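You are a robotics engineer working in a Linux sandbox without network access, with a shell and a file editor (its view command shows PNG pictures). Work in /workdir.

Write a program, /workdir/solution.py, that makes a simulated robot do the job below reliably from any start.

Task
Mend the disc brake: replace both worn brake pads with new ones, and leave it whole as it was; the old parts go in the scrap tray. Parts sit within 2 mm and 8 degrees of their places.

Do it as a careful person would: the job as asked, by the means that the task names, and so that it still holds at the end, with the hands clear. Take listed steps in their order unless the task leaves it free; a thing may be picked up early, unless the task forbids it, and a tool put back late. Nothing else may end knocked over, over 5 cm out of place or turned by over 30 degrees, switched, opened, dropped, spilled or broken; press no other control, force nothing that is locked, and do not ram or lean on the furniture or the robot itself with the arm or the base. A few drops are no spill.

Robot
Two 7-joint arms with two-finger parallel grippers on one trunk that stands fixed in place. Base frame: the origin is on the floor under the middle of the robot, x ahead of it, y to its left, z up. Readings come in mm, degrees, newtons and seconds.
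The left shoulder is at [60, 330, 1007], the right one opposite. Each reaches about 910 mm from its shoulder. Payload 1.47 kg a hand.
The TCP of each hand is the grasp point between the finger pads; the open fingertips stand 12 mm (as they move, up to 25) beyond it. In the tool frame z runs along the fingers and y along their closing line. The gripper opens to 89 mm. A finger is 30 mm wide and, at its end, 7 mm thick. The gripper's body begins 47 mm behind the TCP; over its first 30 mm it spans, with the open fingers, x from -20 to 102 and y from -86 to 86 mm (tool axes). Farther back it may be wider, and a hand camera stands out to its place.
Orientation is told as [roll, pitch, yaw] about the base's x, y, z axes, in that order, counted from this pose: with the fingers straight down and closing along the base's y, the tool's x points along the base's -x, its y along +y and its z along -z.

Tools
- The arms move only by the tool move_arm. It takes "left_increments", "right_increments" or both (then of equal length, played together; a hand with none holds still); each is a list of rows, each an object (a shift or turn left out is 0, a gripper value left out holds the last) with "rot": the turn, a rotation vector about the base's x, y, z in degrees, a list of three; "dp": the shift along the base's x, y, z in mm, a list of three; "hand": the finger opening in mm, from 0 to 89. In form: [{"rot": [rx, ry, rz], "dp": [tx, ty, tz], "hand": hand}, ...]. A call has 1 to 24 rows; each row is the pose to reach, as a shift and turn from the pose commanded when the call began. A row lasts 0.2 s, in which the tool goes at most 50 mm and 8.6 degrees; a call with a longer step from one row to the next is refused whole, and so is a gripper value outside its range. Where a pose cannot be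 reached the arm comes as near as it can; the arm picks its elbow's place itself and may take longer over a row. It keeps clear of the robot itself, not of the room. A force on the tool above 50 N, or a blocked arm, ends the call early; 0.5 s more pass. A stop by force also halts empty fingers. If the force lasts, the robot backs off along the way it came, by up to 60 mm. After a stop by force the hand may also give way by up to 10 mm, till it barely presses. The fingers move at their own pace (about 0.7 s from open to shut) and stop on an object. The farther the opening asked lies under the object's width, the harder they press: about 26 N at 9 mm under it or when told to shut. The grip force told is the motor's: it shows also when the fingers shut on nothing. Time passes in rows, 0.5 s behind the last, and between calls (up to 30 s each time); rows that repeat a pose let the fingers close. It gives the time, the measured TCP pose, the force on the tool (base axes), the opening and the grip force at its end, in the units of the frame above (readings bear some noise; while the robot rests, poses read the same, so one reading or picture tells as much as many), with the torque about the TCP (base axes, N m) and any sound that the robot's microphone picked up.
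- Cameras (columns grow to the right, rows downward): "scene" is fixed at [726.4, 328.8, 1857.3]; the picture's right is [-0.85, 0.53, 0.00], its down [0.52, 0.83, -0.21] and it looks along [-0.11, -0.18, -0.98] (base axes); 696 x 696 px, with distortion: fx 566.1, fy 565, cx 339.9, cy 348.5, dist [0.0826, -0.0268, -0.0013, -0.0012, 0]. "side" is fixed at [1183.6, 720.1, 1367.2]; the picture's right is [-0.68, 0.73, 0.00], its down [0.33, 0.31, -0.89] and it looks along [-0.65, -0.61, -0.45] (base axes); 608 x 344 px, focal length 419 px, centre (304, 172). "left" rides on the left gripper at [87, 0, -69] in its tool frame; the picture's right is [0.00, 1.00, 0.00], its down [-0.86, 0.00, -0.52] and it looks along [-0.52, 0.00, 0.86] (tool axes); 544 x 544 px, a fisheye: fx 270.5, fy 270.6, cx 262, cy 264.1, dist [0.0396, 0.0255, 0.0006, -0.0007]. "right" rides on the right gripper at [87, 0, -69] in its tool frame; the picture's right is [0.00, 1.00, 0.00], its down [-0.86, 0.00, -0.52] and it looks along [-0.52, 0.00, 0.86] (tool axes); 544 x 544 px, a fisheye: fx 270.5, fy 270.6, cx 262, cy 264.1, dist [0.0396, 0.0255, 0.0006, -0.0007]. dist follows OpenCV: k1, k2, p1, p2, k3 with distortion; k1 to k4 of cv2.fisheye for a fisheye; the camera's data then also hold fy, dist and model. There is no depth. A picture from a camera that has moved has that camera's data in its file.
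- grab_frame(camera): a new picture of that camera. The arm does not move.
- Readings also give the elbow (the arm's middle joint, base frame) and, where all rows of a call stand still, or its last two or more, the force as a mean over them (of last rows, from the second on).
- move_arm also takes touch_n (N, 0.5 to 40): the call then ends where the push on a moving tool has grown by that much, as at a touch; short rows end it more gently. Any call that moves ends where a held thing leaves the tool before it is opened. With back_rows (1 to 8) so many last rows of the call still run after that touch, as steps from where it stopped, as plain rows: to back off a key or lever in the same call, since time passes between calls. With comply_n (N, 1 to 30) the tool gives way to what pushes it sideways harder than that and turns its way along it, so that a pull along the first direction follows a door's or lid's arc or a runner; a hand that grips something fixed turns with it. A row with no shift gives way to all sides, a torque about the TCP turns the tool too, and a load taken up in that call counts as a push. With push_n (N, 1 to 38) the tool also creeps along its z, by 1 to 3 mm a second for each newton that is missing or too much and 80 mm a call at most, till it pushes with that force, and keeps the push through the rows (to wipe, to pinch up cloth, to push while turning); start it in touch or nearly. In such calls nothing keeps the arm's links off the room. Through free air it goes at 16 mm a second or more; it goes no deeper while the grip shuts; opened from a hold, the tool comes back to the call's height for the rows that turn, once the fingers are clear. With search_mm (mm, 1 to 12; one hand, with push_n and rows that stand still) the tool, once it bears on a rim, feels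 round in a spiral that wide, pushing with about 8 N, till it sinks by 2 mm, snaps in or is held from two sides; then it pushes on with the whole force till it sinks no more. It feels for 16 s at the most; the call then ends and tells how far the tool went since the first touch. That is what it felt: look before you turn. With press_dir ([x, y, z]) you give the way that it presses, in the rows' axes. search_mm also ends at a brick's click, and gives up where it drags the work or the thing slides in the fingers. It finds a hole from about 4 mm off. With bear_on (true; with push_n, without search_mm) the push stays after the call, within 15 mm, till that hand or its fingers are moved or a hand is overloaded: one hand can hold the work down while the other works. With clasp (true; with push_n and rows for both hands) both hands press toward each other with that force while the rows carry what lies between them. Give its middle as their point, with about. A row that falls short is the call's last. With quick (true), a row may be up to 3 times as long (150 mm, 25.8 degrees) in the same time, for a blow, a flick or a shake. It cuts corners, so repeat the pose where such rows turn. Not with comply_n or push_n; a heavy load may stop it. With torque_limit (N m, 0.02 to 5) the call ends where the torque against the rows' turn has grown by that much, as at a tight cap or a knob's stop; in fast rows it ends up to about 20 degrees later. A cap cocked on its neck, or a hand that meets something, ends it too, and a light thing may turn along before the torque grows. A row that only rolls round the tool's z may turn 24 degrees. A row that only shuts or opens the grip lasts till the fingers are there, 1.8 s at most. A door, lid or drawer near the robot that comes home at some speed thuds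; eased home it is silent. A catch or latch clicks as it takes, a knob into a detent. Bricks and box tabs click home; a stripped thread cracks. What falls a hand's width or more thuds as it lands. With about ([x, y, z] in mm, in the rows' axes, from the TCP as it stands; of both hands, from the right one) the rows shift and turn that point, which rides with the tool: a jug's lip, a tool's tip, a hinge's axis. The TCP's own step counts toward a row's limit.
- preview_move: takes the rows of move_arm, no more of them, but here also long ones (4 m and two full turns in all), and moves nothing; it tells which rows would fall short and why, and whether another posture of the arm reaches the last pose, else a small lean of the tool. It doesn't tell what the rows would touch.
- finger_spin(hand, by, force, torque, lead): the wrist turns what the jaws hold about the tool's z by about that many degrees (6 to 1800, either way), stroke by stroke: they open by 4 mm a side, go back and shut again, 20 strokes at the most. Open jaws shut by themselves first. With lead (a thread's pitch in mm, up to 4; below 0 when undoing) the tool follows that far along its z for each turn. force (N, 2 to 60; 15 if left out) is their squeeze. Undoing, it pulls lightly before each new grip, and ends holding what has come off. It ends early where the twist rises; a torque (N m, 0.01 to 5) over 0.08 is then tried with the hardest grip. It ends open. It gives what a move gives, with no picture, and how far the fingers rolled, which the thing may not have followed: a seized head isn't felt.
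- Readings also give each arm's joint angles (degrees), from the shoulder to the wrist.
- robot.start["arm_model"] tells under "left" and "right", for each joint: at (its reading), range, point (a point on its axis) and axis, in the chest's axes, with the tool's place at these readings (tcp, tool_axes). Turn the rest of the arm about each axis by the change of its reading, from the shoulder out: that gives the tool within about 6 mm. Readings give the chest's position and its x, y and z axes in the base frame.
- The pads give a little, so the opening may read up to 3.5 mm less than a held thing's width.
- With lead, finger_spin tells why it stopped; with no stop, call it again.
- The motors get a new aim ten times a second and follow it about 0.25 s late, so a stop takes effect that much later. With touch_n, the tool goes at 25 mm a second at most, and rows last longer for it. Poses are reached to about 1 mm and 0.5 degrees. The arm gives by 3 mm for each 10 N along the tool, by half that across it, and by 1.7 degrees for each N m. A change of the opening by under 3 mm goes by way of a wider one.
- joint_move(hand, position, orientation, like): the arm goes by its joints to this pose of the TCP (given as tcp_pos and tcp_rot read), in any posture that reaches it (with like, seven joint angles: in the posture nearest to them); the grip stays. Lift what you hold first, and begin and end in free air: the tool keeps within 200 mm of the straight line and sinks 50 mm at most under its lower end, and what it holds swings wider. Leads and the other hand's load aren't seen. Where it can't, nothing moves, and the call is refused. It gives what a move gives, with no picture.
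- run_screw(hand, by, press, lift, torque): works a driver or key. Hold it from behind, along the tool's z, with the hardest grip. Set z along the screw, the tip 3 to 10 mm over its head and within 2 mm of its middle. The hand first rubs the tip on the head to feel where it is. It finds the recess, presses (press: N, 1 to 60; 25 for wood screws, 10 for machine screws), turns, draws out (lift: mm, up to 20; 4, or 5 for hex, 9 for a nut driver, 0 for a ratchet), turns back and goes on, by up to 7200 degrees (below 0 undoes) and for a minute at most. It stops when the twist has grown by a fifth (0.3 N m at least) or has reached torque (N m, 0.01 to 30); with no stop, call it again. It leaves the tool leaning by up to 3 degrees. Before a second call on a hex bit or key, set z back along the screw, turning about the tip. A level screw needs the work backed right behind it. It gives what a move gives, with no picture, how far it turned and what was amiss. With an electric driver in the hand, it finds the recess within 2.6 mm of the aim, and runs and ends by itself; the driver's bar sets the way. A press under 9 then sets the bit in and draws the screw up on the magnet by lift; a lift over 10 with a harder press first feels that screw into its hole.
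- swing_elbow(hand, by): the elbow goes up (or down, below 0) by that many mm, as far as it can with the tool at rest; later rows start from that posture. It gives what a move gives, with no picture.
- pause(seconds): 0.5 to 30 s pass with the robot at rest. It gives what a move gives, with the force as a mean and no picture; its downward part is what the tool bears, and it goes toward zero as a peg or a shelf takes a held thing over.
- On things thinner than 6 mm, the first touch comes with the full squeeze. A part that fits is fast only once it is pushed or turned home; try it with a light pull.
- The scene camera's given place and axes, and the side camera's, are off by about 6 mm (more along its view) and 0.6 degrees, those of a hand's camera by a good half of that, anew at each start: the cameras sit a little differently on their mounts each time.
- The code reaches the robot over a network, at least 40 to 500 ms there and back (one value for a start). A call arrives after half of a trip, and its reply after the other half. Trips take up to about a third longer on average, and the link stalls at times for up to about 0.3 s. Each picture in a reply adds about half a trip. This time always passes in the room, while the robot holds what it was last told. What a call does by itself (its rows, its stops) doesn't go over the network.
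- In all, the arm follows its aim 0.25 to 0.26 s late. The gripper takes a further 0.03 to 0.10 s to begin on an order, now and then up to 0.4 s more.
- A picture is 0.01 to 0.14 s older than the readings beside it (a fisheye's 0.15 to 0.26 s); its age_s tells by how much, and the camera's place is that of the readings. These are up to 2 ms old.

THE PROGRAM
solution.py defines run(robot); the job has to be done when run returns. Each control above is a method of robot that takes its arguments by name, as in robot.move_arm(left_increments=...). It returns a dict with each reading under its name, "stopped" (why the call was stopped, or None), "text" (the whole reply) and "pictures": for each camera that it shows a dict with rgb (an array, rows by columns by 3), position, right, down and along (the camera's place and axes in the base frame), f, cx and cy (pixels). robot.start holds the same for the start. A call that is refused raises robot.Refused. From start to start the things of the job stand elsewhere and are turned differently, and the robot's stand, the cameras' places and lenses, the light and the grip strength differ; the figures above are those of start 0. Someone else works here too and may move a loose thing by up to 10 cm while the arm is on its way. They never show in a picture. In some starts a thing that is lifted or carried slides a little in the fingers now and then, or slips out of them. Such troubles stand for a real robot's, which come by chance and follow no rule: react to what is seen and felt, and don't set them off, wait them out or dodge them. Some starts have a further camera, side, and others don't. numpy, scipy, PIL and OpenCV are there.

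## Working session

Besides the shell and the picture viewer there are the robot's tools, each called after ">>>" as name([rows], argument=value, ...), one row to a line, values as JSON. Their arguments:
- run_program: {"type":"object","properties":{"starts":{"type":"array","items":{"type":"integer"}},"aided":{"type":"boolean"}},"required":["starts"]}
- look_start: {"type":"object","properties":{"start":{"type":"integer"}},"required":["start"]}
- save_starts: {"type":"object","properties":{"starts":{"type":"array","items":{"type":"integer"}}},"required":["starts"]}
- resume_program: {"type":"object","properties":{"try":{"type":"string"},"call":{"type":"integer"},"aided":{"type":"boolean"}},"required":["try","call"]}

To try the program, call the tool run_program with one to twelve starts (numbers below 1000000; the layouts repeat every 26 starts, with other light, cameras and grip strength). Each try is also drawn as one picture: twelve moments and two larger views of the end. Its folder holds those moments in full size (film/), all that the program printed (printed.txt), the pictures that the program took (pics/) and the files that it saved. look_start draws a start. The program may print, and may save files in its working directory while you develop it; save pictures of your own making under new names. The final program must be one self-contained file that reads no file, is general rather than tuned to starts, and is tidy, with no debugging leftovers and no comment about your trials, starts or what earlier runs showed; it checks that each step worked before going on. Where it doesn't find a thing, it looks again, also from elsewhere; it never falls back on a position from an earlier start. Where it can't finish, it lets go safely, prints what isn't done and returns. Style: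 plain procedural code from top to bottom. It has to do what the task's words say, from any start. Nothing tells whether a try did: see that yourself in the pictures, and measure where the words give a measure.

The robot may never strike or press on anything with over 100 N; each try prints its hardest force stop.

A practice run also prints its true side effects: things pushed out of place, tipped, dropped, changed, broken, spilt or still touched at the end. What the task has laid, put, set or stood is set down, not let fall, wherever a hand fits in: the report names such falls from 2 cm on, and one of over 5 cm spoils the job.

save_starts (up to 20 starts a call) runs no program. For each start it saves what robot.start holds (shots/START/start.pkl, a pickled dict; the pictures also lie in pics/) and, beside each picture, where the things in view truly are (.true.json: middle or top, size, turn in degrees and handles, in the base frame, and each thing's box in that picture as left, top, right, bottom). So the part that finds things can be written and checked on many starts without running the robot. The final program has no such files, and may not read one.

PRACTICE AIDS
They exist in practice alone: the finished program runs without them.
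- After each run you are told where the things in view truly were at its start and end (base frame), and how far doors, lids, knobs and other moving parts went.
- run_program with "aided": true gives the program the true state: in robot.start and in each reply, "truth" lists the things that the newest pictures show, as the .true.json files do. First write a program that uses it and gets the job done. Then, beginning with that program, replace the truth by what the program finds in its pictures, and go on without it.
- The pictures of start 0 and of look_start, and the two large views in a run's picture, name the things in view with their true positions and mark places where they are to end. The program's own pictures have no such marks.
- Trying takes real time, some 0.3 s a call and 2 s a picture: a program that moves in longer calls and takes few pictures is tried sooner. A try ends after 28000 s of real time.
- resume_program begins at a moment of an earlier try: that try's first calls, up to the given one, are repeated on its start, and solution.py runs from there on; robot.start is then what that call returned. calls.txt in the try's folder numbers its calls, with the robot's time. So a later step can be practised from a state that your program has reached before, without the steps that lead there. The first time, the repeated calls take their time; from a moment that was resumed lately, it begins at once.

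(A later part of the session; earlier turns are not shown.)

```bash
cd /workdir; ls -la runs/026_start99 runs/026_start83 runs/026_start80 | head -50; ls runs/*/log.pkl; grep -v '^\.\.\.' runs/026_start99/printed.txt | grep -v "   slide" | cut -c1-190 | head -230
```

```text
runs/026_start80:
total 1148
drwxr-xr-x  2 agent agent    4096 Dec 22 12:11 .
drwxr-xr-x 65 agent agent    4096 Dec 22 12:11 ..
-rw-r--r--  1 agent agent    9364 Jan  1  1970 calls.txt
-rw-r--r--  1 agent agent 1048840 Jan  1  1970 film.png
-rw-r--r--  1 agent agent   10636 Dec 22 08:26 printed.txt
-rw-r--r--  1 agent agent   89524 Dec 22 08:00 solution.py

runs/026_start83:
total 1244
drwxr-xr-x  2 agent agent    4096 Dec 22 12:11 .
drwxr-xr-x 65 agent agent    4096 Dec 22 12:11 ..
-rw-r--r--  1 agent agent   67187 Jan  1  1970 calls.txt
-rw-r--r--  1 agent agent 1042615 Jan  1  1970 film.png
-rw-r--r--  1 agent agent   59345 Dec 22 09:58 printed.txt
-rw-r--r--  1 agent agent   89524 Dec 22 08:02 solution.py

runs/026_start99:
total 1260
drwxr-xr-x  2 agent agent    4096 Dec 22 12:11 .
drwxr-xr-x 65 agent agent    4096 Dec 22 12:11 ..
-rw-r--r--  1 agent agent   42755 Jan  1  1970 calls.txt
-rw-r--r--  1 agent agent 1107313 Jan  1  1970 film.png
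-rw-r--r--  1 agent agent   36141 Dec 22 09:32 printed.txt
-rw-r--r--  1 agent agent   89524 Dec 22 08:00 solution.py
runs/008_start6/log.pkl
runs/011_start0/log.pkl
runs/011_start3/log.pkl
runs/013_start0/log.pkl
runs/013_start1/log.pkl
runs/013_start10/log.pkl
runs/013_start11/log.pkl
runs/013_start2/log.pkl
runs/013_start3/log.pkl
runs/013_start4/log.pkl
runs/013_start5/log.pkl
runs/013_start6/log.pkl
runs/013_start7/log.pkl
runs/013_start8/log.pkl
runs/013_start9/log.pkl
runs/014_start1/log.pkl
runs/014_start11/log.pkl
runs/014_start12/log.pkl
runs/014_start13/log.pkl
runs/014_start14/log.pkl
runs/014_start15/log.pkl
runs/014_start16/log.pkl
runs/014_start17/log.pkl
runs/015_start18/log.pkl
runs/015_start19/log.pkl
runs/015_start20/log.pkl
runs/015_start21/log.pkl
runs/015_start22/log.pkl
runs/015_start23/log.pkl
runs/015_start24/log.pkl
runs/015_start25/log.pkl
runs/017_start6/log.pkl
runs/018_start6/log.pkl
runs/020_start6/log.pkl
CAL 32 31 0.096 [ 5.88 -2.44 -7.74  0.06  0.03 -0.03  1.72  0.28  0.41  1.35  0.07  0.16 -0.05]
  45.3 SURVEY right [660.02 -50.24 820.41] [('tray', array([-117.,   14.])), ('bottle', array([ 213., -144.])), ('leaflet', array([-76., 350.]))] cpu12
  62.8   locate first new pad [ 87.09 -43.33   4.05] x[-0.03 -0.11  0.99] z[-0.36 -0.93 -0.11] q0.92 cpu2
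  78.2   locate second new pad [95.85 -7.81  3.43] x[0.08 0.02 1.  ] z[ 0.93  0.36 -0.08] q1.21 cpu2
  78.2 PLAN pin -> rack left g0 th-15f b1 a10 [-132.93 -124.73   22.1 ] x[ 1. -0.  0.] z[0. 0. 1.] cpu1
 108.0   hold pin [ 0.  -1.1 -1.1  0. ] lead [-0.3  1.1  1. ] q0.29/1.02
 135.3   locate pin [-132.48 -124.44   22.39] x[ 1.   -0.01  0.02] z[-0.02  0.    1.  ] q0.90 cpu7
 135.3 PLAN spacer -> rack right g0 th0 b4 a-0 [   4.87 -124.84    8.1 ] x[ 1. -0.  0.] z[0. 0. 1.] cpu0
 162.1   hold spacer [-0.1  0.2  2.8  0.1] lead [ 0.   0.2 -2.8] q1.12/1.14
         applied 2.8
 185.1   locate spacer [   3.89 -124.45    7.91] x[ 1.    0.   -0.03] z[ 0.03 -0.    1.  ] q0.88 cpu2
 185.1 PLAN first worn pad -> tray right g0 th15f b8 a-7 [-130.88   53.09    4.12] x[-0.17  0.47  0.87] z[ 0.3  -0.81  0.5 ] cpu2
 210.7 Setback: the right arm was stopped on its way: stopped (right hand): the held thing left the tool; the commanded pose is now the measured one
 230.7   locate first worn pad [-63.02  70.49   0.7 ] x[-0.28 -0.24  0.93] z[0.87 0.35 0.35] q0.57 cpu2
 230.7   locate first worn pad [-48.4  103.13   2.36] x[-0.1   0.09  0.99] z[ 0.44 -0.89  0.13] q0.49 cpu2
 230.7   locate first worn pad [-54.86  98.6    2.09] x[-0.02  0.25  0.97] z[ 0.46 -0.86  0.23] q0.52 cpu2
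 230.7   locate first worn pad [-63.53  69.     0.67] x[-0.26 -0.17  0.95] z[0.86 0.4  0.31] q0.54 cpu2
 230.7 PLAN first worn pad -> tray left g3 th90 b4 a-0 [-137.73  -21.12    5.  ] x[-0. -0.  1.] z[0.94 0.34 0.  ] cpu95
 271.4   shows first worn pad 0.73
 281.8 Setback: the first worn pad did not come away in the fingers
 305.1   locate first worn pad [-14.53  92.79   0.71] x[-0.29 -0.15 -0.95] z[-0.85 -0.42  0.32] q1.42 cpu2
 305.1 PLAN first worn pad -> tray left g5 th-40 b-4 a2 [-96.87  21.56   5.39] x[-0.47 -0.17 -0.87] z[-0.81 -0.3   0.5 ] cpu428
 348.9   shows first worn pad 0.99
 363.0 Setback: the left arm was stopped on its way: stopped (left hand): the held thing left the tool; the commanded pose is now the measured one
 384.2   locate first worn pad [-97.91  24.66   4.62] x[-0.01  0.01  1.  ] z[-0.98  0.17 -0.01] q1.24 cpu2
 384.2 PLAN second worn pad -> tray right g0 th0f b8 a-4 [-108.95   -6.66    4.  ] x[-0.31  0.85  0.42] z[ 0.15 -0.4   0.91] cpu2
 410.6   hold second worn pad [ 0.2 -0.1  0.9 -1.2] lead [-0.1 -0.2 -0.8] q1.75/1.75
 433.6   locate second worn pad [-113.86    6.66    5.12] x[ 0.01 -0.04  1.  ] z[ 0.28 -0.96 -0.04] q1.18 cpu2
 433.6 PLAN first new pad -> bench right g1 th105 b-0 a3 [ 100.74 -136.35    3.92] x[-0.04 -0.08  1.  ] z[-0.5  -0.86 -0.09] cpu3
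 444.7   shows first new pad 0.86
 458.5   hold first new pad [-0.6 -0.5  0.6 -1.7] lead [-0.5  0.9 -0.8] q0.74/0.75
 484.6   locate first new pad [  99.64 -135.87    3.33] x[-0.03 -0.07  1.  ] z[-0.49 -0.87 -0.08] q1.13 cpu2
 484.6 PLAN first new pad -> rack right g0 th30f b4 a-10 [ -39.93 -124.81    8.3 ] x[-1.  0.  0.] z[0. 0. 1.] cpu0
 497.5   shows first new pad 0.92
 513.5   hold first new pad [-0.5  0.2  0.3  2. ] lead [-0.5  0.2 -0.5] q0.92/0.95
 535.9   locate first new pad [ -39.47 -124.7     7.81] x[-1.    0.01 -0.05] z[-0.05 -0.01  1.  ] q0.97 cpu2
 535.9 PLAN first new pad -> brake right g5 th0f b0 a-5 [ 4.2  0.  70. ] x[1. 0. 0.] z[0. 0. 1.] cpu1
 542.8   shows first new pad 0.90
 557.9   hold first new pad [-0.4  0.   0.9 -1. ] lead [-0.9 -0.  -0.8] q1.17/1.18
 577.9   shows first new pad 0.79
 577.9 PLAN second new pad -> bench right g0 th120 b2 a-10 [ 98.72 -34.96   3.92] x[0.09 0.   1.  ] z[ 1.    0.   -0.09] cpu3
 585.4   shows second new pad 0.84
 597.1   hold second new pad [-0.5 -0.2 -0.   3.4] lead [ 0.2  0.2 -2.9] q1.17/1.21
         applied 2.9
 621.8   locate second new pad [ 98.98 -34.75   4.72] x[0.12 0.02 0.99] z[ 0.99 -0.   -0.12] q1.00 cpu2
 621.8 PLAN second new pad -> bench right g0 th120 b2 a-10 [128.77  25.02   3.92] x[0.09 0.   1.  ] z[ 1.    0.   -0.09] cpu3
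 633.3   shows second new pad 0.85
 645.0   hold second new pad [-0.5 -0.1  0.4 -0.6] lead [-0.4  0.1 -0.1] q1.21/1.21
 668.6   locate second new pad [129.14  25.51   3.7 ] x[ 0.08 -0.01  1.  ] z[ 1.    0.   -0.08] q1.10 cpu2
 668.6 PLAN second new pad -> bench right g0 th45f b2 a-10 [ 100.74 -136.35    3.92] x[-0.04 -0.08  1.  ] z[-0.5  -0.86 -0.09] cpu4
 680.1   shows second new pad 0.51
 698.9   hold second new pad [-0.   0.  -0.1  0.9] lead [0.1 0.  0.6] q1.23/1.23
 723.4   locate second new pad [ 101.   -135.89    3.36] x[-0.03 -0.08  1.  ] z[-0.51 -0.86 -0.08] q1.09 cpu2
 723.4 PLAN second new pad -> rack right g0 th30f b4 a-10 [ -39.93 -124.81    8.3 ] x[-1.  0.  0.] z[0. 0. 1.] cpu0
 734.4   shows second new pad 0.91
 750.3   hold second new pad [-0.4 -0.1  1.7 -1.1] lead [ 1.8 -0.1 -1. ] q0.95/1.09
 772.9   locate second new pad [ -38.62 -124.3     7.89] x[-1.    0.01 -0.07] z[-0.07 -0.01  1.  ] q0.91 cpu2
 772.9 PLAN second new pad -> brake right g0 th0f b13 a-7 [-4.2 -0.  70. ] x[-1.  0.  0.] z[0. 0. 1.] cpu1
 779.8   shows second new pad 0.95
 792.4   hold second new pad [-0.   0.1  1.2 -1.7] lead [ 0.9  0.1 -0.8] q1.26/1.26
 812.6   shows second new pad 0.60
 812.6 PLAN spacer -> brake right g0 th0 b4 a-0 [ 0.  0. 74.] x[1. 0. 0.] z[0. 0. 1.] cpu0
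 817.8   shows spacer 0.86
 831.2   hold spacer [-0.   0.3  0.6 -0.7] lead [ 0.6  0.3 -0.5] q1.15/1.19
 850.7   shows spacer 0.78
 850.7 PLAN pin -> bench right g0 th0 b2 a-0 [85.2  27.97  5.55] x[-0.86  0.5  -0.1 ] z[-0.09  0.05  0.99] cpu2
 856.8   shows pin 0.72
 871.8   hold pin [0.  2.5 1.1 0. ] lead [-1.1 -2.2 -1.1] q0.55/0.72
 899.8   locate pin [87.16 29.28  5.28] x[-0.86  0.51  0.02] z[ 0.01 -0.01  1.  ] q1.29 cpu5
 899.8 PLAN pin -> rack right g0 th0 b1 a-0 [-132.93 -124.73   22.1 ] x[ 1. -0.  0.] z[0. 0. 1.] cpu0
 913.1   shows pin 0.77
 924.8 Setback: the pin did not come away in the fingers
 938.8   locate pin [86.83 27.62  5.64] x[-0.85  0.52  0.01] z[ 0.01 -0.01  1.  ] q1.34 cpu5
 938.8 PLAN pin -> rack right g0 th0 b2 a-0 [-132.93 -124.73   22.1 ] x[ 1. -0.  0.] z[0. 0. 1.] cpu0
 952.7   shows pin 0.77
 968.5   hold pin [0.  0.7 1.1 0. ] lead [ 0.   0.7 -1.1] q0.76/0.78
 994.4   locate pin [-133.1  -124.83   22.03] x[1.   0.   0.02] z[-0.02 -0.    1.  ] q1.04 cpu6
 994.4 PLAN pin -> bench right g0 th0f b2 a7 [87.31 30.08  5.55] x[-0.5   0.86 -0.1 ] z[-0.05  0.09  0.99] cpu2
1007.9   shows pin 0.65
1022.0   hold pin [ 0.   0.3 -0.1  0. ] lead [0.3 0.2 0.1] q1.09/1.11
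1045.2   locate pin [88.33 29.86  5.46] x[-0.48  0.88  0.02] z[ 0.01 -0.01  1.  ] q1.12 cpu5
1045.2 PLAN pin -> rack right g0 th0f b1 a0 [-132.93 -124.73   22.1 ] x[ 1. -0.  0.] z[0. 0. 1.] cpu0
1057.4   shows pin 0.73
1072.4   hold pin [0.  1.2 0.5 0. ] lead [ 0.  -1.2 -0.5] q0.36/0.67
1082.7 Setback: the pin did not go into its place
1095.8   locate pin [-133.65 -125.27   22.11] x[1.   0.01 0.01] z[-0.01 -0.    1.  ] q1.13 cpu6
1095.8 PLAN pin -> bench right g0 th0f b2 a4 [87.31 30.08  5.55] x[-0.5   0.86 -0.1 ] z[-0.05  0.09  0.99] cpu2
1111.1   shows pin 0.51
1125.2   hold pin [ 0.  -1.1  0.4  0. ] lead [-1.  -0.6 -0.4] q0.68/0.68
1148.9   locate pin [88.41 30.54  5.44] x[-0.5   0.86  0.01] z[ 0.01 -0.01  1.  ] q1.15 cpu6
1148.9 PLAN pin -> rack right g0 th0f b2 a0 [-132.93 -124.73   22.1 ] x[ 1. -0.  0.] z[0. 0. 1.] cpu0
1161.7   shows pin 0.75
1176.8   hold pin [0.  1.3 0.3 0. ] lead [-0.  -1.3 -0.3] q0.39/0.56
1198.8   locate pin [-132.79 -124.68   22.06] x[ 1.   -0.    0.03] z[-0.04  0.    1.  ] q1.08 cpu6
1198.8 PLAN pin -> bench right g0 th0 b2 a-4 [84.43 25.08  5.55] x[-0.99 -0.   -0.1 ] z[-0.1  -0.    0.99] cpu2
1210.9   shows pin 0.76
1224.4 Setback: the right arm was stopped on its way: stopped (right hand): the held thing left the tool; the commanded pose is now the measured one
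1237.8   locate pin [89.42  3.04 44.87] x[-0.08  0.92  0.37] z[ 0.03 -0.37  0.93] q0.00 cpu6
1237.8   locate pin [87.97 -1.63 35.74] x[-0.6  -0.26 -0.76] z[-0.69 -0.3   0.65] q0.00 cpu5
1237.8   locate pin [94.22  1.92 36.86] x[ 0.6   0.44 -0.67] z[0.54 0.39 0.74] q0.00 cpu6
1237.8   locate pin [95.5  -8.26 40.67] x[-0.06 -0.99 -0.08] z[-0.01 -0.08  1.  ] q0.00 cpu6
1285.3   locate pin [418.94  25.65  22.47] x[ 0.49  0.3  -0.82] z[0.7  0.43 0.57] q0.00 cpu6
1285.3   locate pin [418.5   26.97  32.34] x[ 0.81 -0.4   0.44] z[-0.39  0.19  0.9 ] q0.00 cpu6
1285.3   locate pin [409.59  23.98  30.25] x[-0.96 -0.25  0.11] z[0.11 0.03 0.99] q0.00 cpu6
1285.3   locate pin [421.74  24.24  22.21] x[ 0.88 -0.43 -0.21] z[ 0.18 -0.09  0.98] q0.00 cpu6
1322.6   locate pin [ 68.02 -17.55   5.66] x[-0.68 -0.73  0.02] z[0.01 0.02 1.  ] q1.25 cpu6
1322.6 PLAN pin -> bench right g0 th-9 b1 a-7 [156.01  85.04   5.55] x[ 0.99  0.   -0.1 ] z[0.1  0.   0.99] cpu6
1338.9   shows pin 0.80
1353.0   hold pin [ 0.  0. -0.  0.] lead [0. 0. 0.] q0.24/0.33
1379.3   locate pin [155.68  84.95   5.73] x[ 1.   -0.01  0.01] z[-0.01  0.    1.  ] q1.24 cpu6
1379.3 PLAN pin -> rack right g0 th0 b2 a-4 [-132.93 -124.73   22.1 ] x[ 1. -0.  0.] z[0. 0. 1.] cpu0
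1394.2   shows pin 0.70
1407.8   hold pin [0.  0.5 0.1 0. ] lead [ 0.   0.5 -0.1] q0.80/0.80
1429.4   locate pin [-132.71 -124.66   22.08] x[1.   0.01 0.01] z[-0.01 -0.    1.  ] q0.89 cpu6
1429.4 PLAN pin -> bench right g0 th0f b2 a7 [145.2   27.92   5.55] x[-0.86  0.5  -0.1 ] z[-0.09  0.05  0.99] cpu2
1442.6   shows pin 0.62
1457.3   hold pin [ 0.   0.1 -0.2  0. ] lead [0.  0.1 0.2] q0.85/0.86
1483.8   locate pin [145.7   27.14   5.43] x[-0.86  0.51 -0.  ] z[-0.  0.  1.] q1.05 cpu6
1483.8 PLAN pin -> rack right g0 th15f b1 a4 [-132.93 -124.73   22.1 ] x[ 1. -0.  0.] z[0. 0. 1.] cpu0
1496.0   shows pin 0.61
1512.7   hold pin [ 0.   0.8 -0.1  0. ] lead [ 0.  -0.8  0.1] q0.33/0.41
1541.5   locate pin [-131.72 -125.43   22.41] x[1.   0.01 0.03] z[-0.03 -0.    1.  ] q1.28 cpu7
1541.5 PLAN pin -> bench right g0 th0 b2 a-0 [85.2  27.97  5.55] x[-0.86  0.5  -0.1 ] z[-0.09  0.05  0.99] cpu2
1554.6   shows pin 0.73
1569.6   hold pin [0.  0.  0.9 0. ] lead [ 0.1 -0.1 -0.9] q0.66/0.67
1593.2   locate pin [85.88 27.89  5.29] x[-0.86  0.51  0.02] z[ 0.02 -0.01  1.  ] q1.24 cpu6
1593.2 PLAN pin -> rack right g0 th0 b1 a4 [-132.93 -124.73   22.1 ] x[ 1. -0.  0.] z[0. 0. 1.] cpu0
1608.4   shows pin 0.78
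1623.4 Setback: the right arm was stopped on its way: stopped (right hand): the held thing left the tool; the commanded pose is now the measured one
1638.6   locate pin [-110.47 -126.     46.15] x[ 0.82 -0.57 -0.  ] z[ 0. -0.  1.] q0.00 cpu6
1638.6   locate pin [-114.14 -122.88   41.66] x[ 0.47 -0.65 -0.6 ] z[ 0.35 -0.48  0.8 ] q0.00 cpu6
1638.6   locate pin [-123.54 -114.32   50.08] x[-0.85  0.35  0.39] z[ 0.36 -0.15  0.92] q0.00 cpu6
1638.6   locate pin [-118.55 -125.77   39.59] x[ 0.14 -0.9   0.41] z[-0.06  0.41  0.91] q0.00 cpu6
1687.7   locate pin [-96.79 -97.39  13.92] x[ 0.03 -1.    0.02] z[-0.    0.02  1.  ] q1.04 cpu6
1687.7 PLAN pin -> rack right g0 th0f b2 a4 [-132.93 -124.73   22.1 ] x[ 1. -0.  0.] z[0. 0. 1.] cpu0
1703.5   shows pin 0.59
1716.6 Setback: the right arm was stopped on its way: stopped (right hand): the held thing left the tool; the commanded pose is now the measured one
1759.3   locate pin [-194.22  -11.01    5.35] x[0.97 0.26 0.06] z[-0.05 -0.01  1.  ] q1.24 cpu6
1759.3 PLAN pin -> rack left g0 th0 b2 a-0 [-132.93 -124.73   22.1 ] x[ 1. -0.  0.] z[0. 0. 1.] cpu1
1782.2   shows pin 0.79
1795.2   hold pin [ 0.  -0.9 -0.8  0. ] lead [ 0.  -0.9  0.8] q0.56/0.56
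1827.4   locate pin [-133.29 -124.63   21.86] x[ 1.   -0.    0.04] z[-0.04  0.    1.  ] q1.04 cpu7
1827.4 PLAN pin -> bench right g0 th0f b2 a7 [87.31 30.08  5.55] x[-0.5   0.86 -0.1 ] z[-0.05  0.09  0.99] cpu2
1843.1   shows pin 0.68
1857.3   hold pin [0.  0.  0.1 0. ] lead [ 0.   0.  -0.1] q1.01/1.01
1881.7   locate pin [88.1  29.66  5.28] x[-0.48  0.88  0.02] z[ 0.01 -0.02  1.  ] q1.21 cpu6
1881.7 PLAN pin -> rack right g0 th0f b1 a-4 [-132.93 -124.73   22.1 ] x[ 1. -0.  0.] z[0. 0. 1.] cpu0
1894.1   shows pin 0.74
1905.3 Setback: the pin did not come away in the fingers
1918.0   locate pin [92.37 33.13  5.57] x[-0.5   0.87  0.  ] z[ 0. -0.  1.] q1.21 cpu6
1918.0 PLAN pin -> rack right g0 th0f b2 a0 [-132.93 -124.73   22.1 ] x[ 1. -0.  0.] z[0. 0. 1.] cpu0
1931.3   shows pin 0.67
1943.4 Setback: the right arm was stopped on its way: stopped (right hand): the held thing left the tool; the commanded pose is now the measured one
1988.0   locate pin [ 78.65 -12.27   5.36] x[0.05 1.   0.02] z[-0.   -0.02  1.  ] q1.14 cpu6
1988.0 Setback: the pin could not be brought to the brake
2008.0   locate pin [ 78.43 -12.49   4.88] x[0.07 1.   0.02] z[-0.   -0.03  1.  ] q1.15 cpu6
2008.0 PLAN pin -> rack left g0 th-30f b2 a-10 [-132.93 -124.73   22.1 ] x[ 1. -0.  0.] z[0. 0. 1.] cpu1
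2029.0   shows pin 0.75
2044.3   hold pin [ 0.  -1.1 -0.9  0. ] lead [-0.5  1.1  0.8] q0.00/0.81
2071.6   locate pin [-132.54 -124.75   21.65] x[ 1.   -0.01  0.04] z[-0.04  0.    1.  ] q1.21 cpu6
2071.6 PLAN pin -> bench right g0 th0 b2 a-0 [85.2  27.97  5.55] x[-0.86  0.5  -0.1 ] z[-0.09  0.05  0.99] cpu2
2083.3   shows pin 0.69
2098.2   hold pin [ 0.  -0.1  0.5  0. ] lead [ 0.1  0.1 -0.5] q0.55/0.64
2121.6   locate pin [86.74 27.84  5.42] x[-0.86  0.51  0.02] z[ 0.02 -0.01  1.  ] q1.18 cpu6
2121.6 PLAN pin -> rack right g0 th0 b1 a4 [-132.93 -124.73   22.1 ] x[ 1. -0.  0.] z[0. 0. 1.] cpu0
2136.3   shows pin 0.70
2147.6 Setback: the pin did not come away in the fingers
2161.7   locate pin [85.74 27.48  5.84] x[-0.86  0.51  0.01] z[ 0.01 -0.01  1.  ] q1.32 cpu5
2161.7 PLAN pin -> rack right g0 th0 b2 a-0 [-132.93 -124.73   22.1 ] x[ 1. -0.  0.] z[0. 0. 1.] cpu0
2175.0   shows pin 0.77
2191.1   hold pin [0.  0.6 0.6 0. ] lead [-0.   0.6 -0.6] q0.69/0.69
2212.3   locate pin [-133.11 -125.22   21.84] x[1.   0.01 0.03] z[-0.03 -0.    1.  ] q1.05 cpu6
2212.3 PLAN pin -> bench right g0 th0 b2 a-4 [85.2  27.97  5.55] x[-0.86  0.5  -0.1 ] z[-0.09  0.05  0.99] cpu2
2224.8   shows pin 0.70
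2239.9   hold pin [0.  1.4 2.2 0. ] lead [-0.5 -1.3 -2.2] q0.63/0.65
         applied 2.2
2263.1   locate pin [86.39 28.05  5.83] x[-0.87  0.5   0.  ] z[ 0. -0.  1.] q1.10 cpu6
2263.1 PLAN pin -> rack right g0 th0 b2 a-4 [-132.93 -124.73   22.1 ] x[ 1. -0.  0.] z[0. 0. 1.] cpu0
2277.8   shows pin 0.71
2293.7   hold pin [0.  0.4 1.7 0. ] lead [-0.   0.4 -1.7] q0.25/0.59
         applied 1.7
2315.6   locate pin [-132.36 -124.72   22.01] x[1.   0.   0.02] z[-0.02 -0.    1.  ] q0.96 cpu5
2315.6 PLAN pin -> bench right g0 th0 b2 a-4 [85.2  27.97  5.55] x[-0.86  0.5  -0.1 ] z[-0.09  0.05  0.99] cpu1
2327.1   shows pin 0.72
2342.0   hold pin [0.  1.6 0.6 0. ] lead [-0.8 -1.5 -0.6] q0.51/0.54
2365.7   locate pin [86.94 29.11  5.61] x[-0.86  0.5   0.01] z[ 0.01 -0.    1.  ] q1.26 cpu6
2365.7 PLAN pin -> rack right g0 th0 b2 a-0 [-132.93 -124.73   22.1 ] x[ 1. -0.  0.] z[0. 0. 1.] cpu0
2380.3   shows pin 0.72
2396.2   hold pin [0.  0.5 2.  0. ] lead [-0.   0.5 -2. ] q0.77/0.93
         applied 2.0
2418.3   locate pin [-132.04 -124.7    22.03] x[1.   0.01 0.03] z[-0.03 -0.    1.  ] q0.93 cpu6
2418.3 PLAN pin -> bench right g0 th0f b2 a7 [87.31 30.08  5.55] x[-0.5   0.86 -0.1 ] z[-0.05  0.09  0.99] cpu2
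2431.0   shows pin 0.67
2445.7   hold pin [ 0.   0.1 -0.   0. ] lead [0. 0. 0.] q1.00/1.01
2469.3   locate pin [88.54 30.36  5.24] x[-0.49  0.87  0.01] z[ 0.   -0.01  1.  ] q1.27 cpu6
2469.3 PLAN pin -> rack right g0 th0f b2 a0 [-132.93 -124.73   22.1 ] x[ 1. -0.  0.] z[0. 0. 1.] cpu0
2481.7   shows pin 0.73
2496.8   hold pin [0.  1.2 0.5 0. ] lead [ 0.  -1.2 -0.5] q0.56/0.77
2522.1   locate pin [-133.53 -125.12   22.32] x[1.   0.01 0.03] z[-0.03 -0.    1.  ] q1.10 cpu6
2522.1 PLAN pin -> bench right g0 th0 b2 a-4 [85.2  27.97  5.55] x[-0.86  0.5  -0.1 ] z[-0.09  0.05  0.99] cpu2
2534.3   shows pin 0.73
2549.7   hold pin [0.  1.2 1.2 0. ] lead [-0.5 -1.1 -1.2] q0.58/0.64
2572.4   locate pin [86.63 27.76  5.66] x[-0.87  0.5   0.  ] z[ 0. -0.  1.] q1.14 cpu6
2572.4 PLAN pin -> rack right g0 th0 b2 a-0 [-132.93 -124.73   22.1 ] x[ 1. -0.  0.] z[0. 0. 1.] cpu0
2587.5   shows pin 0.71
2603.5   hold pin [ 0.   0.7 -0.4  0. ] lead [-0.   0.7  0.4] q0.94/0.94
2625.1   locate pin [-132.51 -124.79   21.7 ] x[1.   0.01 0.03] z[-0.03 -0.    1.  ] q0.94 cpu7
2625.1 PLAN pin -> bench right g0 th0 b2 a-4 [85.2  22.2   5.55] x[-0.86 -0.5  -0.1 ] z[-0.09 -0.05  0.99] cpu2
2638.5   shows pin 0.72
2652.5   hold pin [ 0.  -0.1  1.7  0. ] lead [ 0.1  0.2 -1.6] q0.64/0.79
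         applied 1.7
2677.7   locate pin [86.13 22.09  5.96] x[-0.87 -0.5   0.06] z[0.05 0.03 1.  ] q1.12 cpu5
2677.7 PLAN pin -> rack right g0 th0 b2 a-0 [-132.93 -124.73   22.1 ] x[ 1. -0.  0.] z[0. 0. 1.] cpu0
2690.8   shows pin 0.79
2705.4   hold pin [0.  0.7 1.3 0. ] lead [ 0.   0.7 -1.3] q0.44/0.79
2726.7   locate pin [-133.49 -124.56   21.79] x[1.   0.   0.04] z[-0.04 -0.    1.  ] q0.90 cpu6
2726.7 PLAN pin -> bench right g0 th0f b2 a4 [87.31 30.08  5.55] x[-0.5   0.86 -0.1 ] z[-0.05  0.09  0.99] cpu2
2740.0   shows pin 0.68
2754.3   hold pin [ 0.  -0.   0.7  0. ] lead [ 0.  -0.1 -0.7] q0.80/0.94
2777.7   locate pin [88.12 30.38  5.1 ] x[-0.49  0.87  0.02] z[ 0.01 -0.02  1.  ] q1.22 cpu7
2777.7 PLAN pin -> rack right g0 th0f b1 a-4 [-132.93 -124.73   22.1 ] x[ 1. -0.  0.] z[0. 0. 1.] cpu0
2791.2   shows pin 0.73
2802.9 Setback: the pin did not come away in the fingers
2816.3   locate pin [87.62 29.93  5.13] x[-0.49  0.87 -0.01] z[-0.01  0.01  1.  ] q0.95 cpu7
2816.3 PLAN pin -> rack right g0 th0f b2 a4 [-132.93 -124.73   22.1 ] x[ 1. -0.  0.] z[0. 0. 1.] cpu0
2830.5   shows pin 0.73
2845.6   hold pin [ 0.  -0.5  0.3  0. ] lead [-0.   0.5 -0.3] q0.75/0.75
2868.1   locate pin [-132.9  -124.8    22.11] x[1.   0.   0.03] z[-0.03 -0.    1.  ] q1.06 cpu8
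2868.1 PLAN pin -> bench right g0 th0f b2 a0 [147.31  30.03   5.55] x[-0.5   0.86 -0.1 ] z[-0.05  0.09  0.99] cpu2
2885.9   shows pin 0.65
```

```bash
cd /workdir; awk '($1>905 && $1<930)||($1>1070 && $1<1085)||($1>1890&&$1<1910)||($1>2130&&$1<2150)||($1>2790&&$1<2805)||($1>268&&$1<283)||($1>345&&$1<365)' runs/026_start99/printed.txt | cut -c1-260; echo; grep -v '^\.\.\.' runs/026_start99/printed.txt | tail -22 | cut -c1-200; echo; grep -v "   slide" runs/026_start83/printed.txt | head -42 | cut -c1-170
```

```text
 271.4   shows first worn pad 0.73
 276.0    slide [-43.22  85.84  42.29] err [-0.21  0.07  1.25] F [-0.2 -0.1 -0.4] w 17.5 0.0 3 T
 281.8 Setback: the first worn pad did not come away in the fingers
 348.9   shows first worn pad 0.99
 356.1    slide [-52.01  76.13  31.49] err [-0.5   0.08 -0.14] F [-0.4  0.3  1.6] w 34.1 27.8  
 363.0 Setback: the left arm was stopped on its way: stopped (left hand): the held thing left the tool; the commanded pose is now the measured one
 913.1   shows pin 0.77
 919.1    slide [92.23 26.47 29.39] err [-0.46  0.44  0.02] F [ 0.2  0.1 -0.6] w 10.6 27.7  
 920.5    slide [93.23 26.27 37.69] err [0.54 0.24 0.32] F [-0.4  0.3 -0.7] w 0.1 23.0 10 stopped in row 2 (right hand): the held thing left the tool; the commanded pose is now the measured one
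 924.8 Setback: the pin did not come away in the fingers
1072.4   hold pin [0.  1.2 0.5 0. ] lead [ 0.  -1.2 -0.5] q0.36/0.67
1078.3    slide [-139.42 -124.15   50.49] err [-0.43  0.57  6.46] F [0.4 0.1 5. ] w 0.0 22.0 3.5 T
1082.7 Setback: the pin did not go into its place
1894.1   shows pin 0.74
1905.3 Setback: the pin did not come away in the fingers
2136.3   shows pin 0.70
2147.6 Setback: the pin did not come away in the fingers
2791.2   shows pin 0.73
2797.2    slide [89.33 27.87 31.59] err [-0.25  0.08  2.35] F [ 0.  -1.   3.7] w 9.0 28.1  
2798.6    slide [90.43 26.97 35.69] err [ 0.85 -0.82 -1.55] F [-0.2  0.6 -0.4] w 0.0 22.8 10 stopped in row 2 (right hand): the held thing left the tool; the commanded pose is now the measured one
2802.9 Setback: the pin did not come away in the fingers

3385.7   shows pin 0.69
3391.4    slide [-139.52 -124.55   45.19] err [-0.38  0.17  0.3 ] F [-0.8 -0.5 -1.3] w 10.5 27.1  
3399.9   hold pin [0.  0.1 0.2 0. ] lead [ 0.1  0.  -0.2] q0.43/0.43
3406.9    slide [88.93 26.96 28.99] err [-0.3   0.21  5.92] F [ 0.1  0.5 -0.1] w 10.5 28.0 2.5 T
3424.4   locate pin [87.16 29.68  5.23] x[-0.49  0.87  0.02] z[ 0.01 -0.02  1.  ] q1.22 cpu8
3424.4 PLAN pin -> rack right g0 th0f b1 a-4 [-132.93 -124.73   22.1 ] x[ 1. -0.  0.] z[0. 0. 1.] cpu0
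3439.5   shows pin 0.72
3445.6    slide [88.53 27.36 30.99] err [-0.08  0.27  1.62] F [ 0.9 -0.1  2.4] w 9.6 28.2  
3446.9    slide [87.43 26.06 34.59] err [-1.18 -1.03 -2.78] F [-0.   0.5  0.7] w 0.1 22.7 10 stopped in row 2 (right hand): the held thing left the tool; the commanded pose is now the measured one
3451.4 Setback: the pin did not come away in the fingers
3464.5   locate pin [92.7  32.78  5.73] x[-0.54  0.84  0.01] z[ 0.01 -0.01  1.  ] q1.29 cpu9
3464.5 PLAN pin -> rack right g0 th0f b2 a0 [-132.93 -124.73   22.1 ] x[ 1. -0.  0.] z[0. 0. 1.] cpu0
3480.8   shows pin 0.69
3486.9    slide [95.43 28.57 28.99] err [-0.64  0.98  0.52] F [0.4 0.  0.7] w 10.9 27.7  
3493.0 Setback: the right arm was stopped on its way: stopped (right hand): the held thing left the tool; the commanded pose is now the measured one
3538.8   locate pin [42.79 -9.12  5.71] x[ 0.21  0.97 -0.1 ] z[0.02 0.1  0.99] q1.39 cpu9
3538.8 Setback: there is no way to move the pin
3586.0   locate pin [42.87 -9.2   4.7 ] x[ 0.21  0.97 -0.11] z[0.02 0.11 0.99] q1.03 cpu9
3586.0 Setback: there is no way to move the pin
Not done: pin to the brake
END 3618.1


CAL 27 26 0.098 [-3.71  1.71  1.81 -0.1  -0.01  0.14  0.48 -1.58  0.24 -2.55  0.11  0.17 -0.02]
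  55.0 SURVEY right [660.24 -49.79 820.24] [('tray', array([-105.,   44.])), ('bottle', array([ 209., -142.])), ('leaflet', array([-88., 329.]))] cpu12
  76.3   locate first new pad [ 39.31 -96.49  12.45] x[-0.1   0.01  0.99] z[-0.89  0.44 -0.1 ] q0.89 cpu2
  96.6   locate second new pad [-105.    -57.      4.21] x[0.07 0.04 1.  ] z[ 0.99  0.09 -0.08] q0.83 cpu2
  96.6 PLAN first new pad -> bench right g1 th90 b4 a-3 [160.85   6.56   3.92] x[-0.04  0.08  1.  ] z[-0.5   0.86 -0.09] cpu4
 110.1   shows first new pad 0.86
 126.5   hold first new pad [-0.3  0.5  1.5  2.2] lead [-0.2  0.3 -1.7] q0.87/0.87
 154.2   locate first new pad [160.43   7.18   4.38] x[-0.04  0.08  1.  ] z[-0.51  0.86 -0.09] q1.00 cpu2
 154.2 PLAN first new pad -> bench right g3 th105f b-0 a-3 [160.89  43.67   3.92] x[-0.04 -0.08  1.  ] z[-0.5  -0.86 -0.09] cpu4
 166.2   shows first new pad 0.87
 183.0   hold first new pad [0.5 0.2 0.9 0.6] lead [-0.2  0.5 -0.9] q1.04/1.04
 213.2   locate first new pad [159.74  44.39   3.05] x[-0.04 -0.07  1.  ] z[-0.5  -0.86 -0.08] q1.04 cpu2
 213.2 PLAN first new pad -> rack right g0 th30f b4 a-10 [ -39.89 -124.81    8.3 ] x[-1.  0.  0.] z[0. 0. 1.] cpu0
 228.3   shows first new pad 0.90
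 250.7   hold first new pad [-0.5  0.3 -0.2  2.4] lead [-1.1  0.3 -0.2] q1.02/1.02
 276.6   locate first new pad [ -40.32 -124.43    7.86] x[-1.    0.   -0.04] z[-0.04 -0.01  1.  ] q0.89 cpu2
 276.6 PLAN pin -> rack left g0 th-15f b1 a10 [-132.89 -124.78   22.1 ] x[ 1. -0.  0.] z[0. 0. 1.] cpu1
 305.4   hold pin [ 0.  -2.6  5.3  0. ] lead [ 1.3  2.6 -5.1] q0.00/0.79
         applied 5.3
 305.4 Setback: the pin has slid in the fingers
 308.9 PLAN pin -> rack left g0 th-15f b-4 a10 [-132.89 -124.78   22.1 ] x[ 1. -0.  0.] z[0. 0. 1.] cpu0
 311.5   hold pin [ 0.  -2.6  0.   0. ] lead [-0.   2.6 -0. ] q0.86/0.86
 343.2   locate pin [-133.18 -124.26   21.32] x[ 1.   -0.04  0.03] z[-0.03  0.    1.  ] q1.19 cpu6
 343.2 PLAN spacer -> rack right g0 th0f b4 a0 [   4.91 -124.83    8.1 ] x[-1.  0.  0.] z[0. 0. 1.] cpu0
 374.4   hold spacer [0.1 0.3 1.2 0.3] lead [-0.4  0.3 -1.2] q1.26/1.26
 406.1   locate spacer [   3.79 -124.89    7.77] x[ 1.   -0.   -0.05] z[0.05 0.01 1.  ] q0.87 cpu2
 406.1 PLAN first worn pad -> tray right g0 th15f b8 a-7 [-86.71  82.26   4.12] x[0.1  0.49 0.87] z[-0.17 -0.85  0.5 ] cpu1
 436.2   hold first worn pad [0.2 0.1 1.2 1.3] lead [ 0.4  1.5 -0.3] q1.01/1.06
         applied 1.6
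 463.1   locate first worn pad [-86.35  85.63   5.04] x[-0.   -0.05  1.  ] z[-0.19 -0.98 -0.05] q1.19 cpu2
 463.1 PLAN second worn pad -> tray right g0 th0f b6 a-7 [-123.1    23.33    4.  ] x[-0.5   0.76  0.42] z[ 0.23 -0.35  0.91] cpu2
 487.9   hold second worn pad [-0.1 -0.1  1.5 -0.8] lead [-0.1 -0.1 -1.5] q1.16/1.23
 515.1   locate second worn pad [-128.22   36.18    5.62] x[ 0.04 -0.04  1.  ] z[ 0.48 -0.88 -0.06] q1.07 cpu2
 515.1 PLAN first new pad -> brake right g5 th0f b0 a-5 [ 4.2  0.  70. ] x[1. 0. 0.] z[0. 0. 1.] cpu1
 522.8   shows first new pad 0.90
 540.3   hold first new pad [-0.6  0.2  0.1  0.1] lead [-0.6 -0.2 -0.1] q1.17/1.19
 562.7   shows first new pad 0.72
 562.7 PLAN second new pad -> bench right g1 th120 b-3 a-1 [150.18  46.54   3.92] x[-0.   -0.09  1.  ] z[-0.   -1.   -0.09] cpu3
 573.3   shows second new pad 0.88
 591.0   hold second new pad [ 0.2  0.1 -0.6 -0.8] lead [-0.3 -0.2  0.5] q1.03/1.03
 620.3   locate second new pad [149.21  46.48   3.37] x[ 0.02 -0.08  1.  ] z[ 0.   -1.   -0.08] q0.91 cpu2
 620.3 PLAN second new pad -> bench right g0 th105f b2 a7 [79.47 43.7   3.92] x[ 0.04 -0.08  1.  ] z[ 0.5  -0.86 -0.09] cpu3
```

```bash
cd /workdir; grep -v '^\.\.\.' runs/026_start80/printed.txt | awk '$1<800' | cut -c1-200 | head -90
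```

```text
  43.5 SURVEY right [660.12 -99.66 819.88] [('tray', array([-116.,  137.])), ('bottle', array([ 210., -143.])), ('leaflet', array([-49., 340.]))] cpu12
  61.9   locate first new pad [-53.93  41.74  13.06] x[ 0.11 -0.08  0.99] z[ 0.8  -0.59 -0.14] q1.05 cpu2
  77.0   locate second new pad [-122.87 -179.13    6.2 ] x[ 0.32  0.31 -0.9 ] z[ 0.95 -0.08  0.31] q1.02 cpu2
  77.0 PLAN pin -> rack right g0 th0 b2 a-10 [-132.95 -124.85   22.1 ] x[ 1. -0.  0.] z[0. 0. 1.] cpu0
  93.2    slide [-33.16  -0.07 117.32] err [ 0.34 -0.07 -0.46] F [-0.6 -0.9 -0.2] w 10.8 26.1  
  95.6    slide [-73.66  -0.2  117.92] err [-0.16 -0.2   0.14] F [-0.7 -0.2  0.2] w 10.8 26.1 20  heard: pop
  99.5   hold pin [0.  0.5 0.5 0. ] lead [-0.   0.5 -0.5] q0.43/0.43
 105.9    slide [-150.07 -124.87   44.22] err [-0.36 -0.04  1.9 ] F [-0.8 -0.5  1.1] w 10.8 26.3 3.5 T
 121.0   locate pin [-133.68 -124.86   21.1 ] x[ 1.    0.   -0.02] z[0.02 0.   1.  ] q1.00 cpu7
 121.0 PLAN spacer -> rack right g0 th0 b4 a-0 [   4.85 -125.      8.1 ] x[-1.  0.  0.] z[0. 0. 1.] cpu0
 140.0    slide [ -0.36   0.08 140.22] err [-0.36  0.08  0.15] F [-0.6 -0.6 -0.3] w 27.9 26.0  
 150.0   hold spacer [ 0.1  0.  -0.4 -0.3] lead [-0.1 -0.   0.4] q1.08/1.09
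 157.6    slide [   5.23 -124.93   74.42] err [-0.08  0.07  2.6 ] F [ 0.1 -0.2  0.4] w 27.9 26.1 3.5 T
 173.6   locate spacer [   5.33 -124.89    7.75] x[ 1.    0.01 -0.01] z[ 0.01 -0.    1.  ] q1.05 cpu2
 173.6 PLAN first worn pad -> tray right g0 th15f b8 a-7 [-116.2   177.92    4.12] x[-0.01  0.5   0.87] z[ 0.01 -0.87  0.5 ] cpu2
 191.0    slide [ 21.04  -0.06 121.72] err [ 0.   -0.06  0.39] F [ 0.3 -0.4  0.4] w 34.1 26.0  
 199.1   hold first worn pad [ 0.1 -0.2  0.3  0.1] lead [-0.2  0.4 -0.1] q1.43/1.43
 205.2    slide [-116.73  141.57   44.42] err [-1.04 -0.01  6.  ] F [-0.5  1.1  0.8] w 34.1 26.1 2.5 T
 223.3   locate first worn pad [-117.17  186.92    5.22] x[-0.   -0.03  1.  ] z[ 0.03 -1.   -0.03] q1.52 cpu2
 223.3 PLAN second worn pad -> tray right g0 th-15 b8 a-7 [-115.51  129.53    5.13] x[ 0.01 -0.71 -0.71] z[ 0.01 -0.71  0.71] cpu1
 242.8    slide [  0.64  -0.32 121.52] err [-0.5  -0.32  0.19] F [-0.1  0.8  1.3] w 33.9 25.8  
 251.3   hold second worn pad [-0.1 -0.1  0.8  1.7] lead [-0.1  1.  -0.1] q1.52/1.52
 257.9    slide [-114.6    97.17   43.92] err [0.44 0.44 4.87] F [-0.  -0.5  0.6] w 33.9 26.6 2.5 T
 274.5   locate second worn pad [-115.28  136.1     5.05] x[ 0.02 -0.32 -0.95] z[ 0.03 -0.95  0.32] q1.16 cpu2
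 274.5 PLAN first new pad -> bench right g6 th96f b1 a-4 [-100.55  -23.43    3.92] x[0.04 0.08 1.  ] z[ 0.5   0.86 -0.09] cpu13
 293.8   shows first new pad 0.82
 304.1 Setback: the first new pad did not come away in the fingers
 323.3   locate first new pad [-57.75  35.15   9.15] x[ 0.04 -0.01  1.  ] z[ 0.85 -0.52 -0.04] q0.93 cpu2
 323.3 Setback: there is no way to move the first new pad
 323.3 PLAN second new pad -> rack right g5 th-45 b-5 a3 [ -39.15 -124.95    8.3 ] x[ 1. -0.  0.] z[0. 0. 1.] cpu0
 359.5   shows second new pad 0.82
 365.4    slide [ -84.77 -188.08   36.52] err [-0.42  0.21 -0.34] F [-0.2  0.7 -0.2] w 34.0 26.0  
 374.6   hold second new pad [ 0.2 -0.1  0.4  0.7] lead [-0.2 -0.1 -0.4] q0.83/0.83
 379.5    slide [ -57.07 -124.43   64.62] err [-0.03  0.51 12.74] F [-0.3  0.4  0.4] w 34.0 26.3 3.5 T
 383.1    slide [ -57.27 -124.73   64.62] err [-0.23  0.21 12.74] F [-0.9  0.3  0. ] w 34.0 26.4 3.75 T
 386.6    slide [ -58.07 -124.82   64.82] err [-0.43  0.11 12.94] F [0.6 0.3 1.2] w 34.0 26.1 4.0 T
 390.2    slide [ -56.67 -124.93   64.72] err [-0.24  0.01 12.84] F [0.5 0.6 1.1] w 34.0 25.6 4.25 T
 393.8    slide [ -57.97 -125.12   64.72] err [-0.94 -0.19 12.84] F [-0.3  1.   1.6] w 34.0 25.7 4.5 T
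 397.4    slide [ -57.97 -124.72   64.82] err [-0.33  0.21 12.94] F [0.1 0.3 0.9] w 34.0 25.7 4.75 T
 417.7   locate second new pad [ -39.39 -124.53    8.08] x[ 1.    0.   -0.04] z[ 0.04 -0.01  1.  ] q1.01 cpu2
 417.7 PLAN second new pad -> brake right g0 th0 b8 a-0 [ 4.2  0.  70. ] x[ 1. -0.  0.] z[0. 0. 1.] cpu1
 426.2   shows second new pad 0.96
 432.1    slide [ -30.77 -124.67   61.72] err [ 0.8   0.03 -0.06] F [ 0.4 -0.5  0.7] w 34.1 26.2  
 438.6   hold second new pad [-0.4  0.   1.   0.3] lead [ 0.2  0.  -1. ] q0.91/0.91
 458.2   shows second new pad 0.50
 476.9   locate first new pad [-57.87  35.23   8.97] x[ 0.05 -0.04  1.  ] z[ 0.85 -0.52 -0.06] q0.80 cpu2
 476.9 Setback: there is no way to move the first new pad
 525.2   locate first new pad [-57.95  35.31   9.59] x[ 0.06 -0.06  1.  ] z[ 0.85 -0.52 -0.09] q0.73 cpu2
 525.2   locate first new pad [-57.97  35.23   9.29] x[ 0.05 -0.04  1.  ] z[ 0.85 -0.52 -0.06] q0.73 cpu2
 525.2   locate first new pad [-58.01  35.26   9.53] x[ 0.06 -0.03  1.  ] z[ 0.85 -0.52 -0.06] q0.75 cpu2
 525.2 PLAN first new pad -> bench right g6 th97f b1 a-7 [-100.55  -23.43    3.92] x[0.04 0.08 1.  ] z[ 0.5   0.86 -0.09] cpu12
 546.3   shows first new pad 0.87
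 558.4 Setback: the first new pad did not come away in the fingers
 577.8   locate first new pad [-60.33  29.33   3.59] x[-0.17  0.01  0.99] z[ 0.88 -0.46  0.16] q1.06 cpu2
 577.8 PLAN first new pad -> bench left g5 th105f b-2 a-4 [-160.49   13.74    3.92] x[ 0.04 -0.08  1.  ] z[ 0.5  -0.86 -0.09] cpu7
 599.2   shows first new pad 0.67
 606.1    slide [-52.82  22.97  31.72] err [ 0.12 -0.31  0.62] F [ 1.  -0.4  0.3] w 34.2 25.5  
 612.6   hold first new pad [ 0.7 -1.6 -4.4  8.7] lead [-2.4  1.   7.3] q0.46/0.70
 612.6 Setback: the first new pad has slid in the fingers
 615.0 PLAN first new pad -> bench left g5 th114f b1 a-1 [-168.35    5.91    3.92] x[ 0.08 -0.04  1.  ] z[ 0.86 -0.5  -0.09] cpu2
 619.2   hold first new pad [ 0.5 -3.9 -0.2 -0.7] lead [-2.4 -3.2 -0.3] q0.62/0.83
 624.0    slide [-155.06   -1.06   29.72] err [ 0.11  0.66 11.55] F [ 0.4 -0.2  0.6] w 34.2 25.2 2.5 T
 649.9   locate first new pad [-166.37    4.67    3.8 ] x[ 0.06 -0.05  1.  ] z[ 0.87 -0.49 -0.08] q0.92 cpu2
 649.9 PLAN first new pad -> rack right g5 th60 b1 a10 [ -39.95 -124.95    8.3 ] x[-1.  0.  0.] z[0. 0. 1.] cpu0
 658.2   shows first new pad 0.89
 665.1    slide [-141.08   -9.39   28.82] err [-0.13  0.6   1.04] F [ 0.7 -1.3  2.4] w 34.2 26.2  
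 673.9   hold first new pad [ 0.1  0.1  0.8 -0.1] lead [ 0.7 -0.1 -0.3] q1.11/1.14
 681.7    slide [ -66.67 -124.81   35.62] err [0.12 0.11 3.08] F [-0.1 -0.3 -0.1] w 34.2 26.3 3.5 T
 698.8   locate first new pad [ -39.67 -125.17    7.4 ] x[-1.    0.   -0.05] z[-0.05  0.01  1.  ] q0.99 cpu2
 698.8 PLAN first new pad -> brake right g0 th0f b13 a-7 [-4.2  0.  70. ] x[-1.  0.  0.] z[0. 0. 1.] cpu1
 705.8   shows first new pad 0.96
 711.7    slide [ -54.27 -124.33   56.82] err [0.28 0.41 0.33] F [ 1.4 -0.1 -0.6] w 34.0 25.2  
 718.2   hold first new pad [-0.2 -0.1  0.9 -0.9] lead [ 0.6 -0.1 -0.7] q1.33/1.33
 729.8    slide [-16.86  -0.09 119.32] err [-0.2  -0.09  2.99] F [-0.7  0.3  1. ] w 34.0 25.9 3.5 T
 738.0   shows first new pad 0.88
 738.0 PLAN spacer -> brake right g0 th0f b4 a0 [ 0.  0. 74.] x[-1.  0.  0.] z[0. 0. 1.] cpu1
 746.2   shows spacer 0.84
 752.5    slide [   6.53 -124.53   74.62] err [0.4  0.4  0.46] F [ 0.2 -0.4  0.9] w 28.0 26.0  
 761.7   hold spacer [ 0.1 -0.3  0.7 -0.4] lead [ 0.2 -0.3 -0.7] q1.16/1.23
 780.6   shows spacer 0.80
 780.6 PLAN pin -> brake right g0 th0 b2 a-10 [-17.5   0.   95. ] x[ 1. -0.  0.] z[0. 0. 1.] cpu0
 784.8   shows pin 0.63
 790.2    slide [-149.27 -124.47   46.82] err [0.41 0.36 1.94] F [0.1 0.2 2.7] w 9.8 25.8  
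 791.3    slide [-149.37 -124.47   51.22] err [ 0.31  0.36 -3.66] F [ 0.9 -0.3  3.7] w 0.2 20.7 10 T
 795.3 Setback: the pin did not come away in the fingers
```

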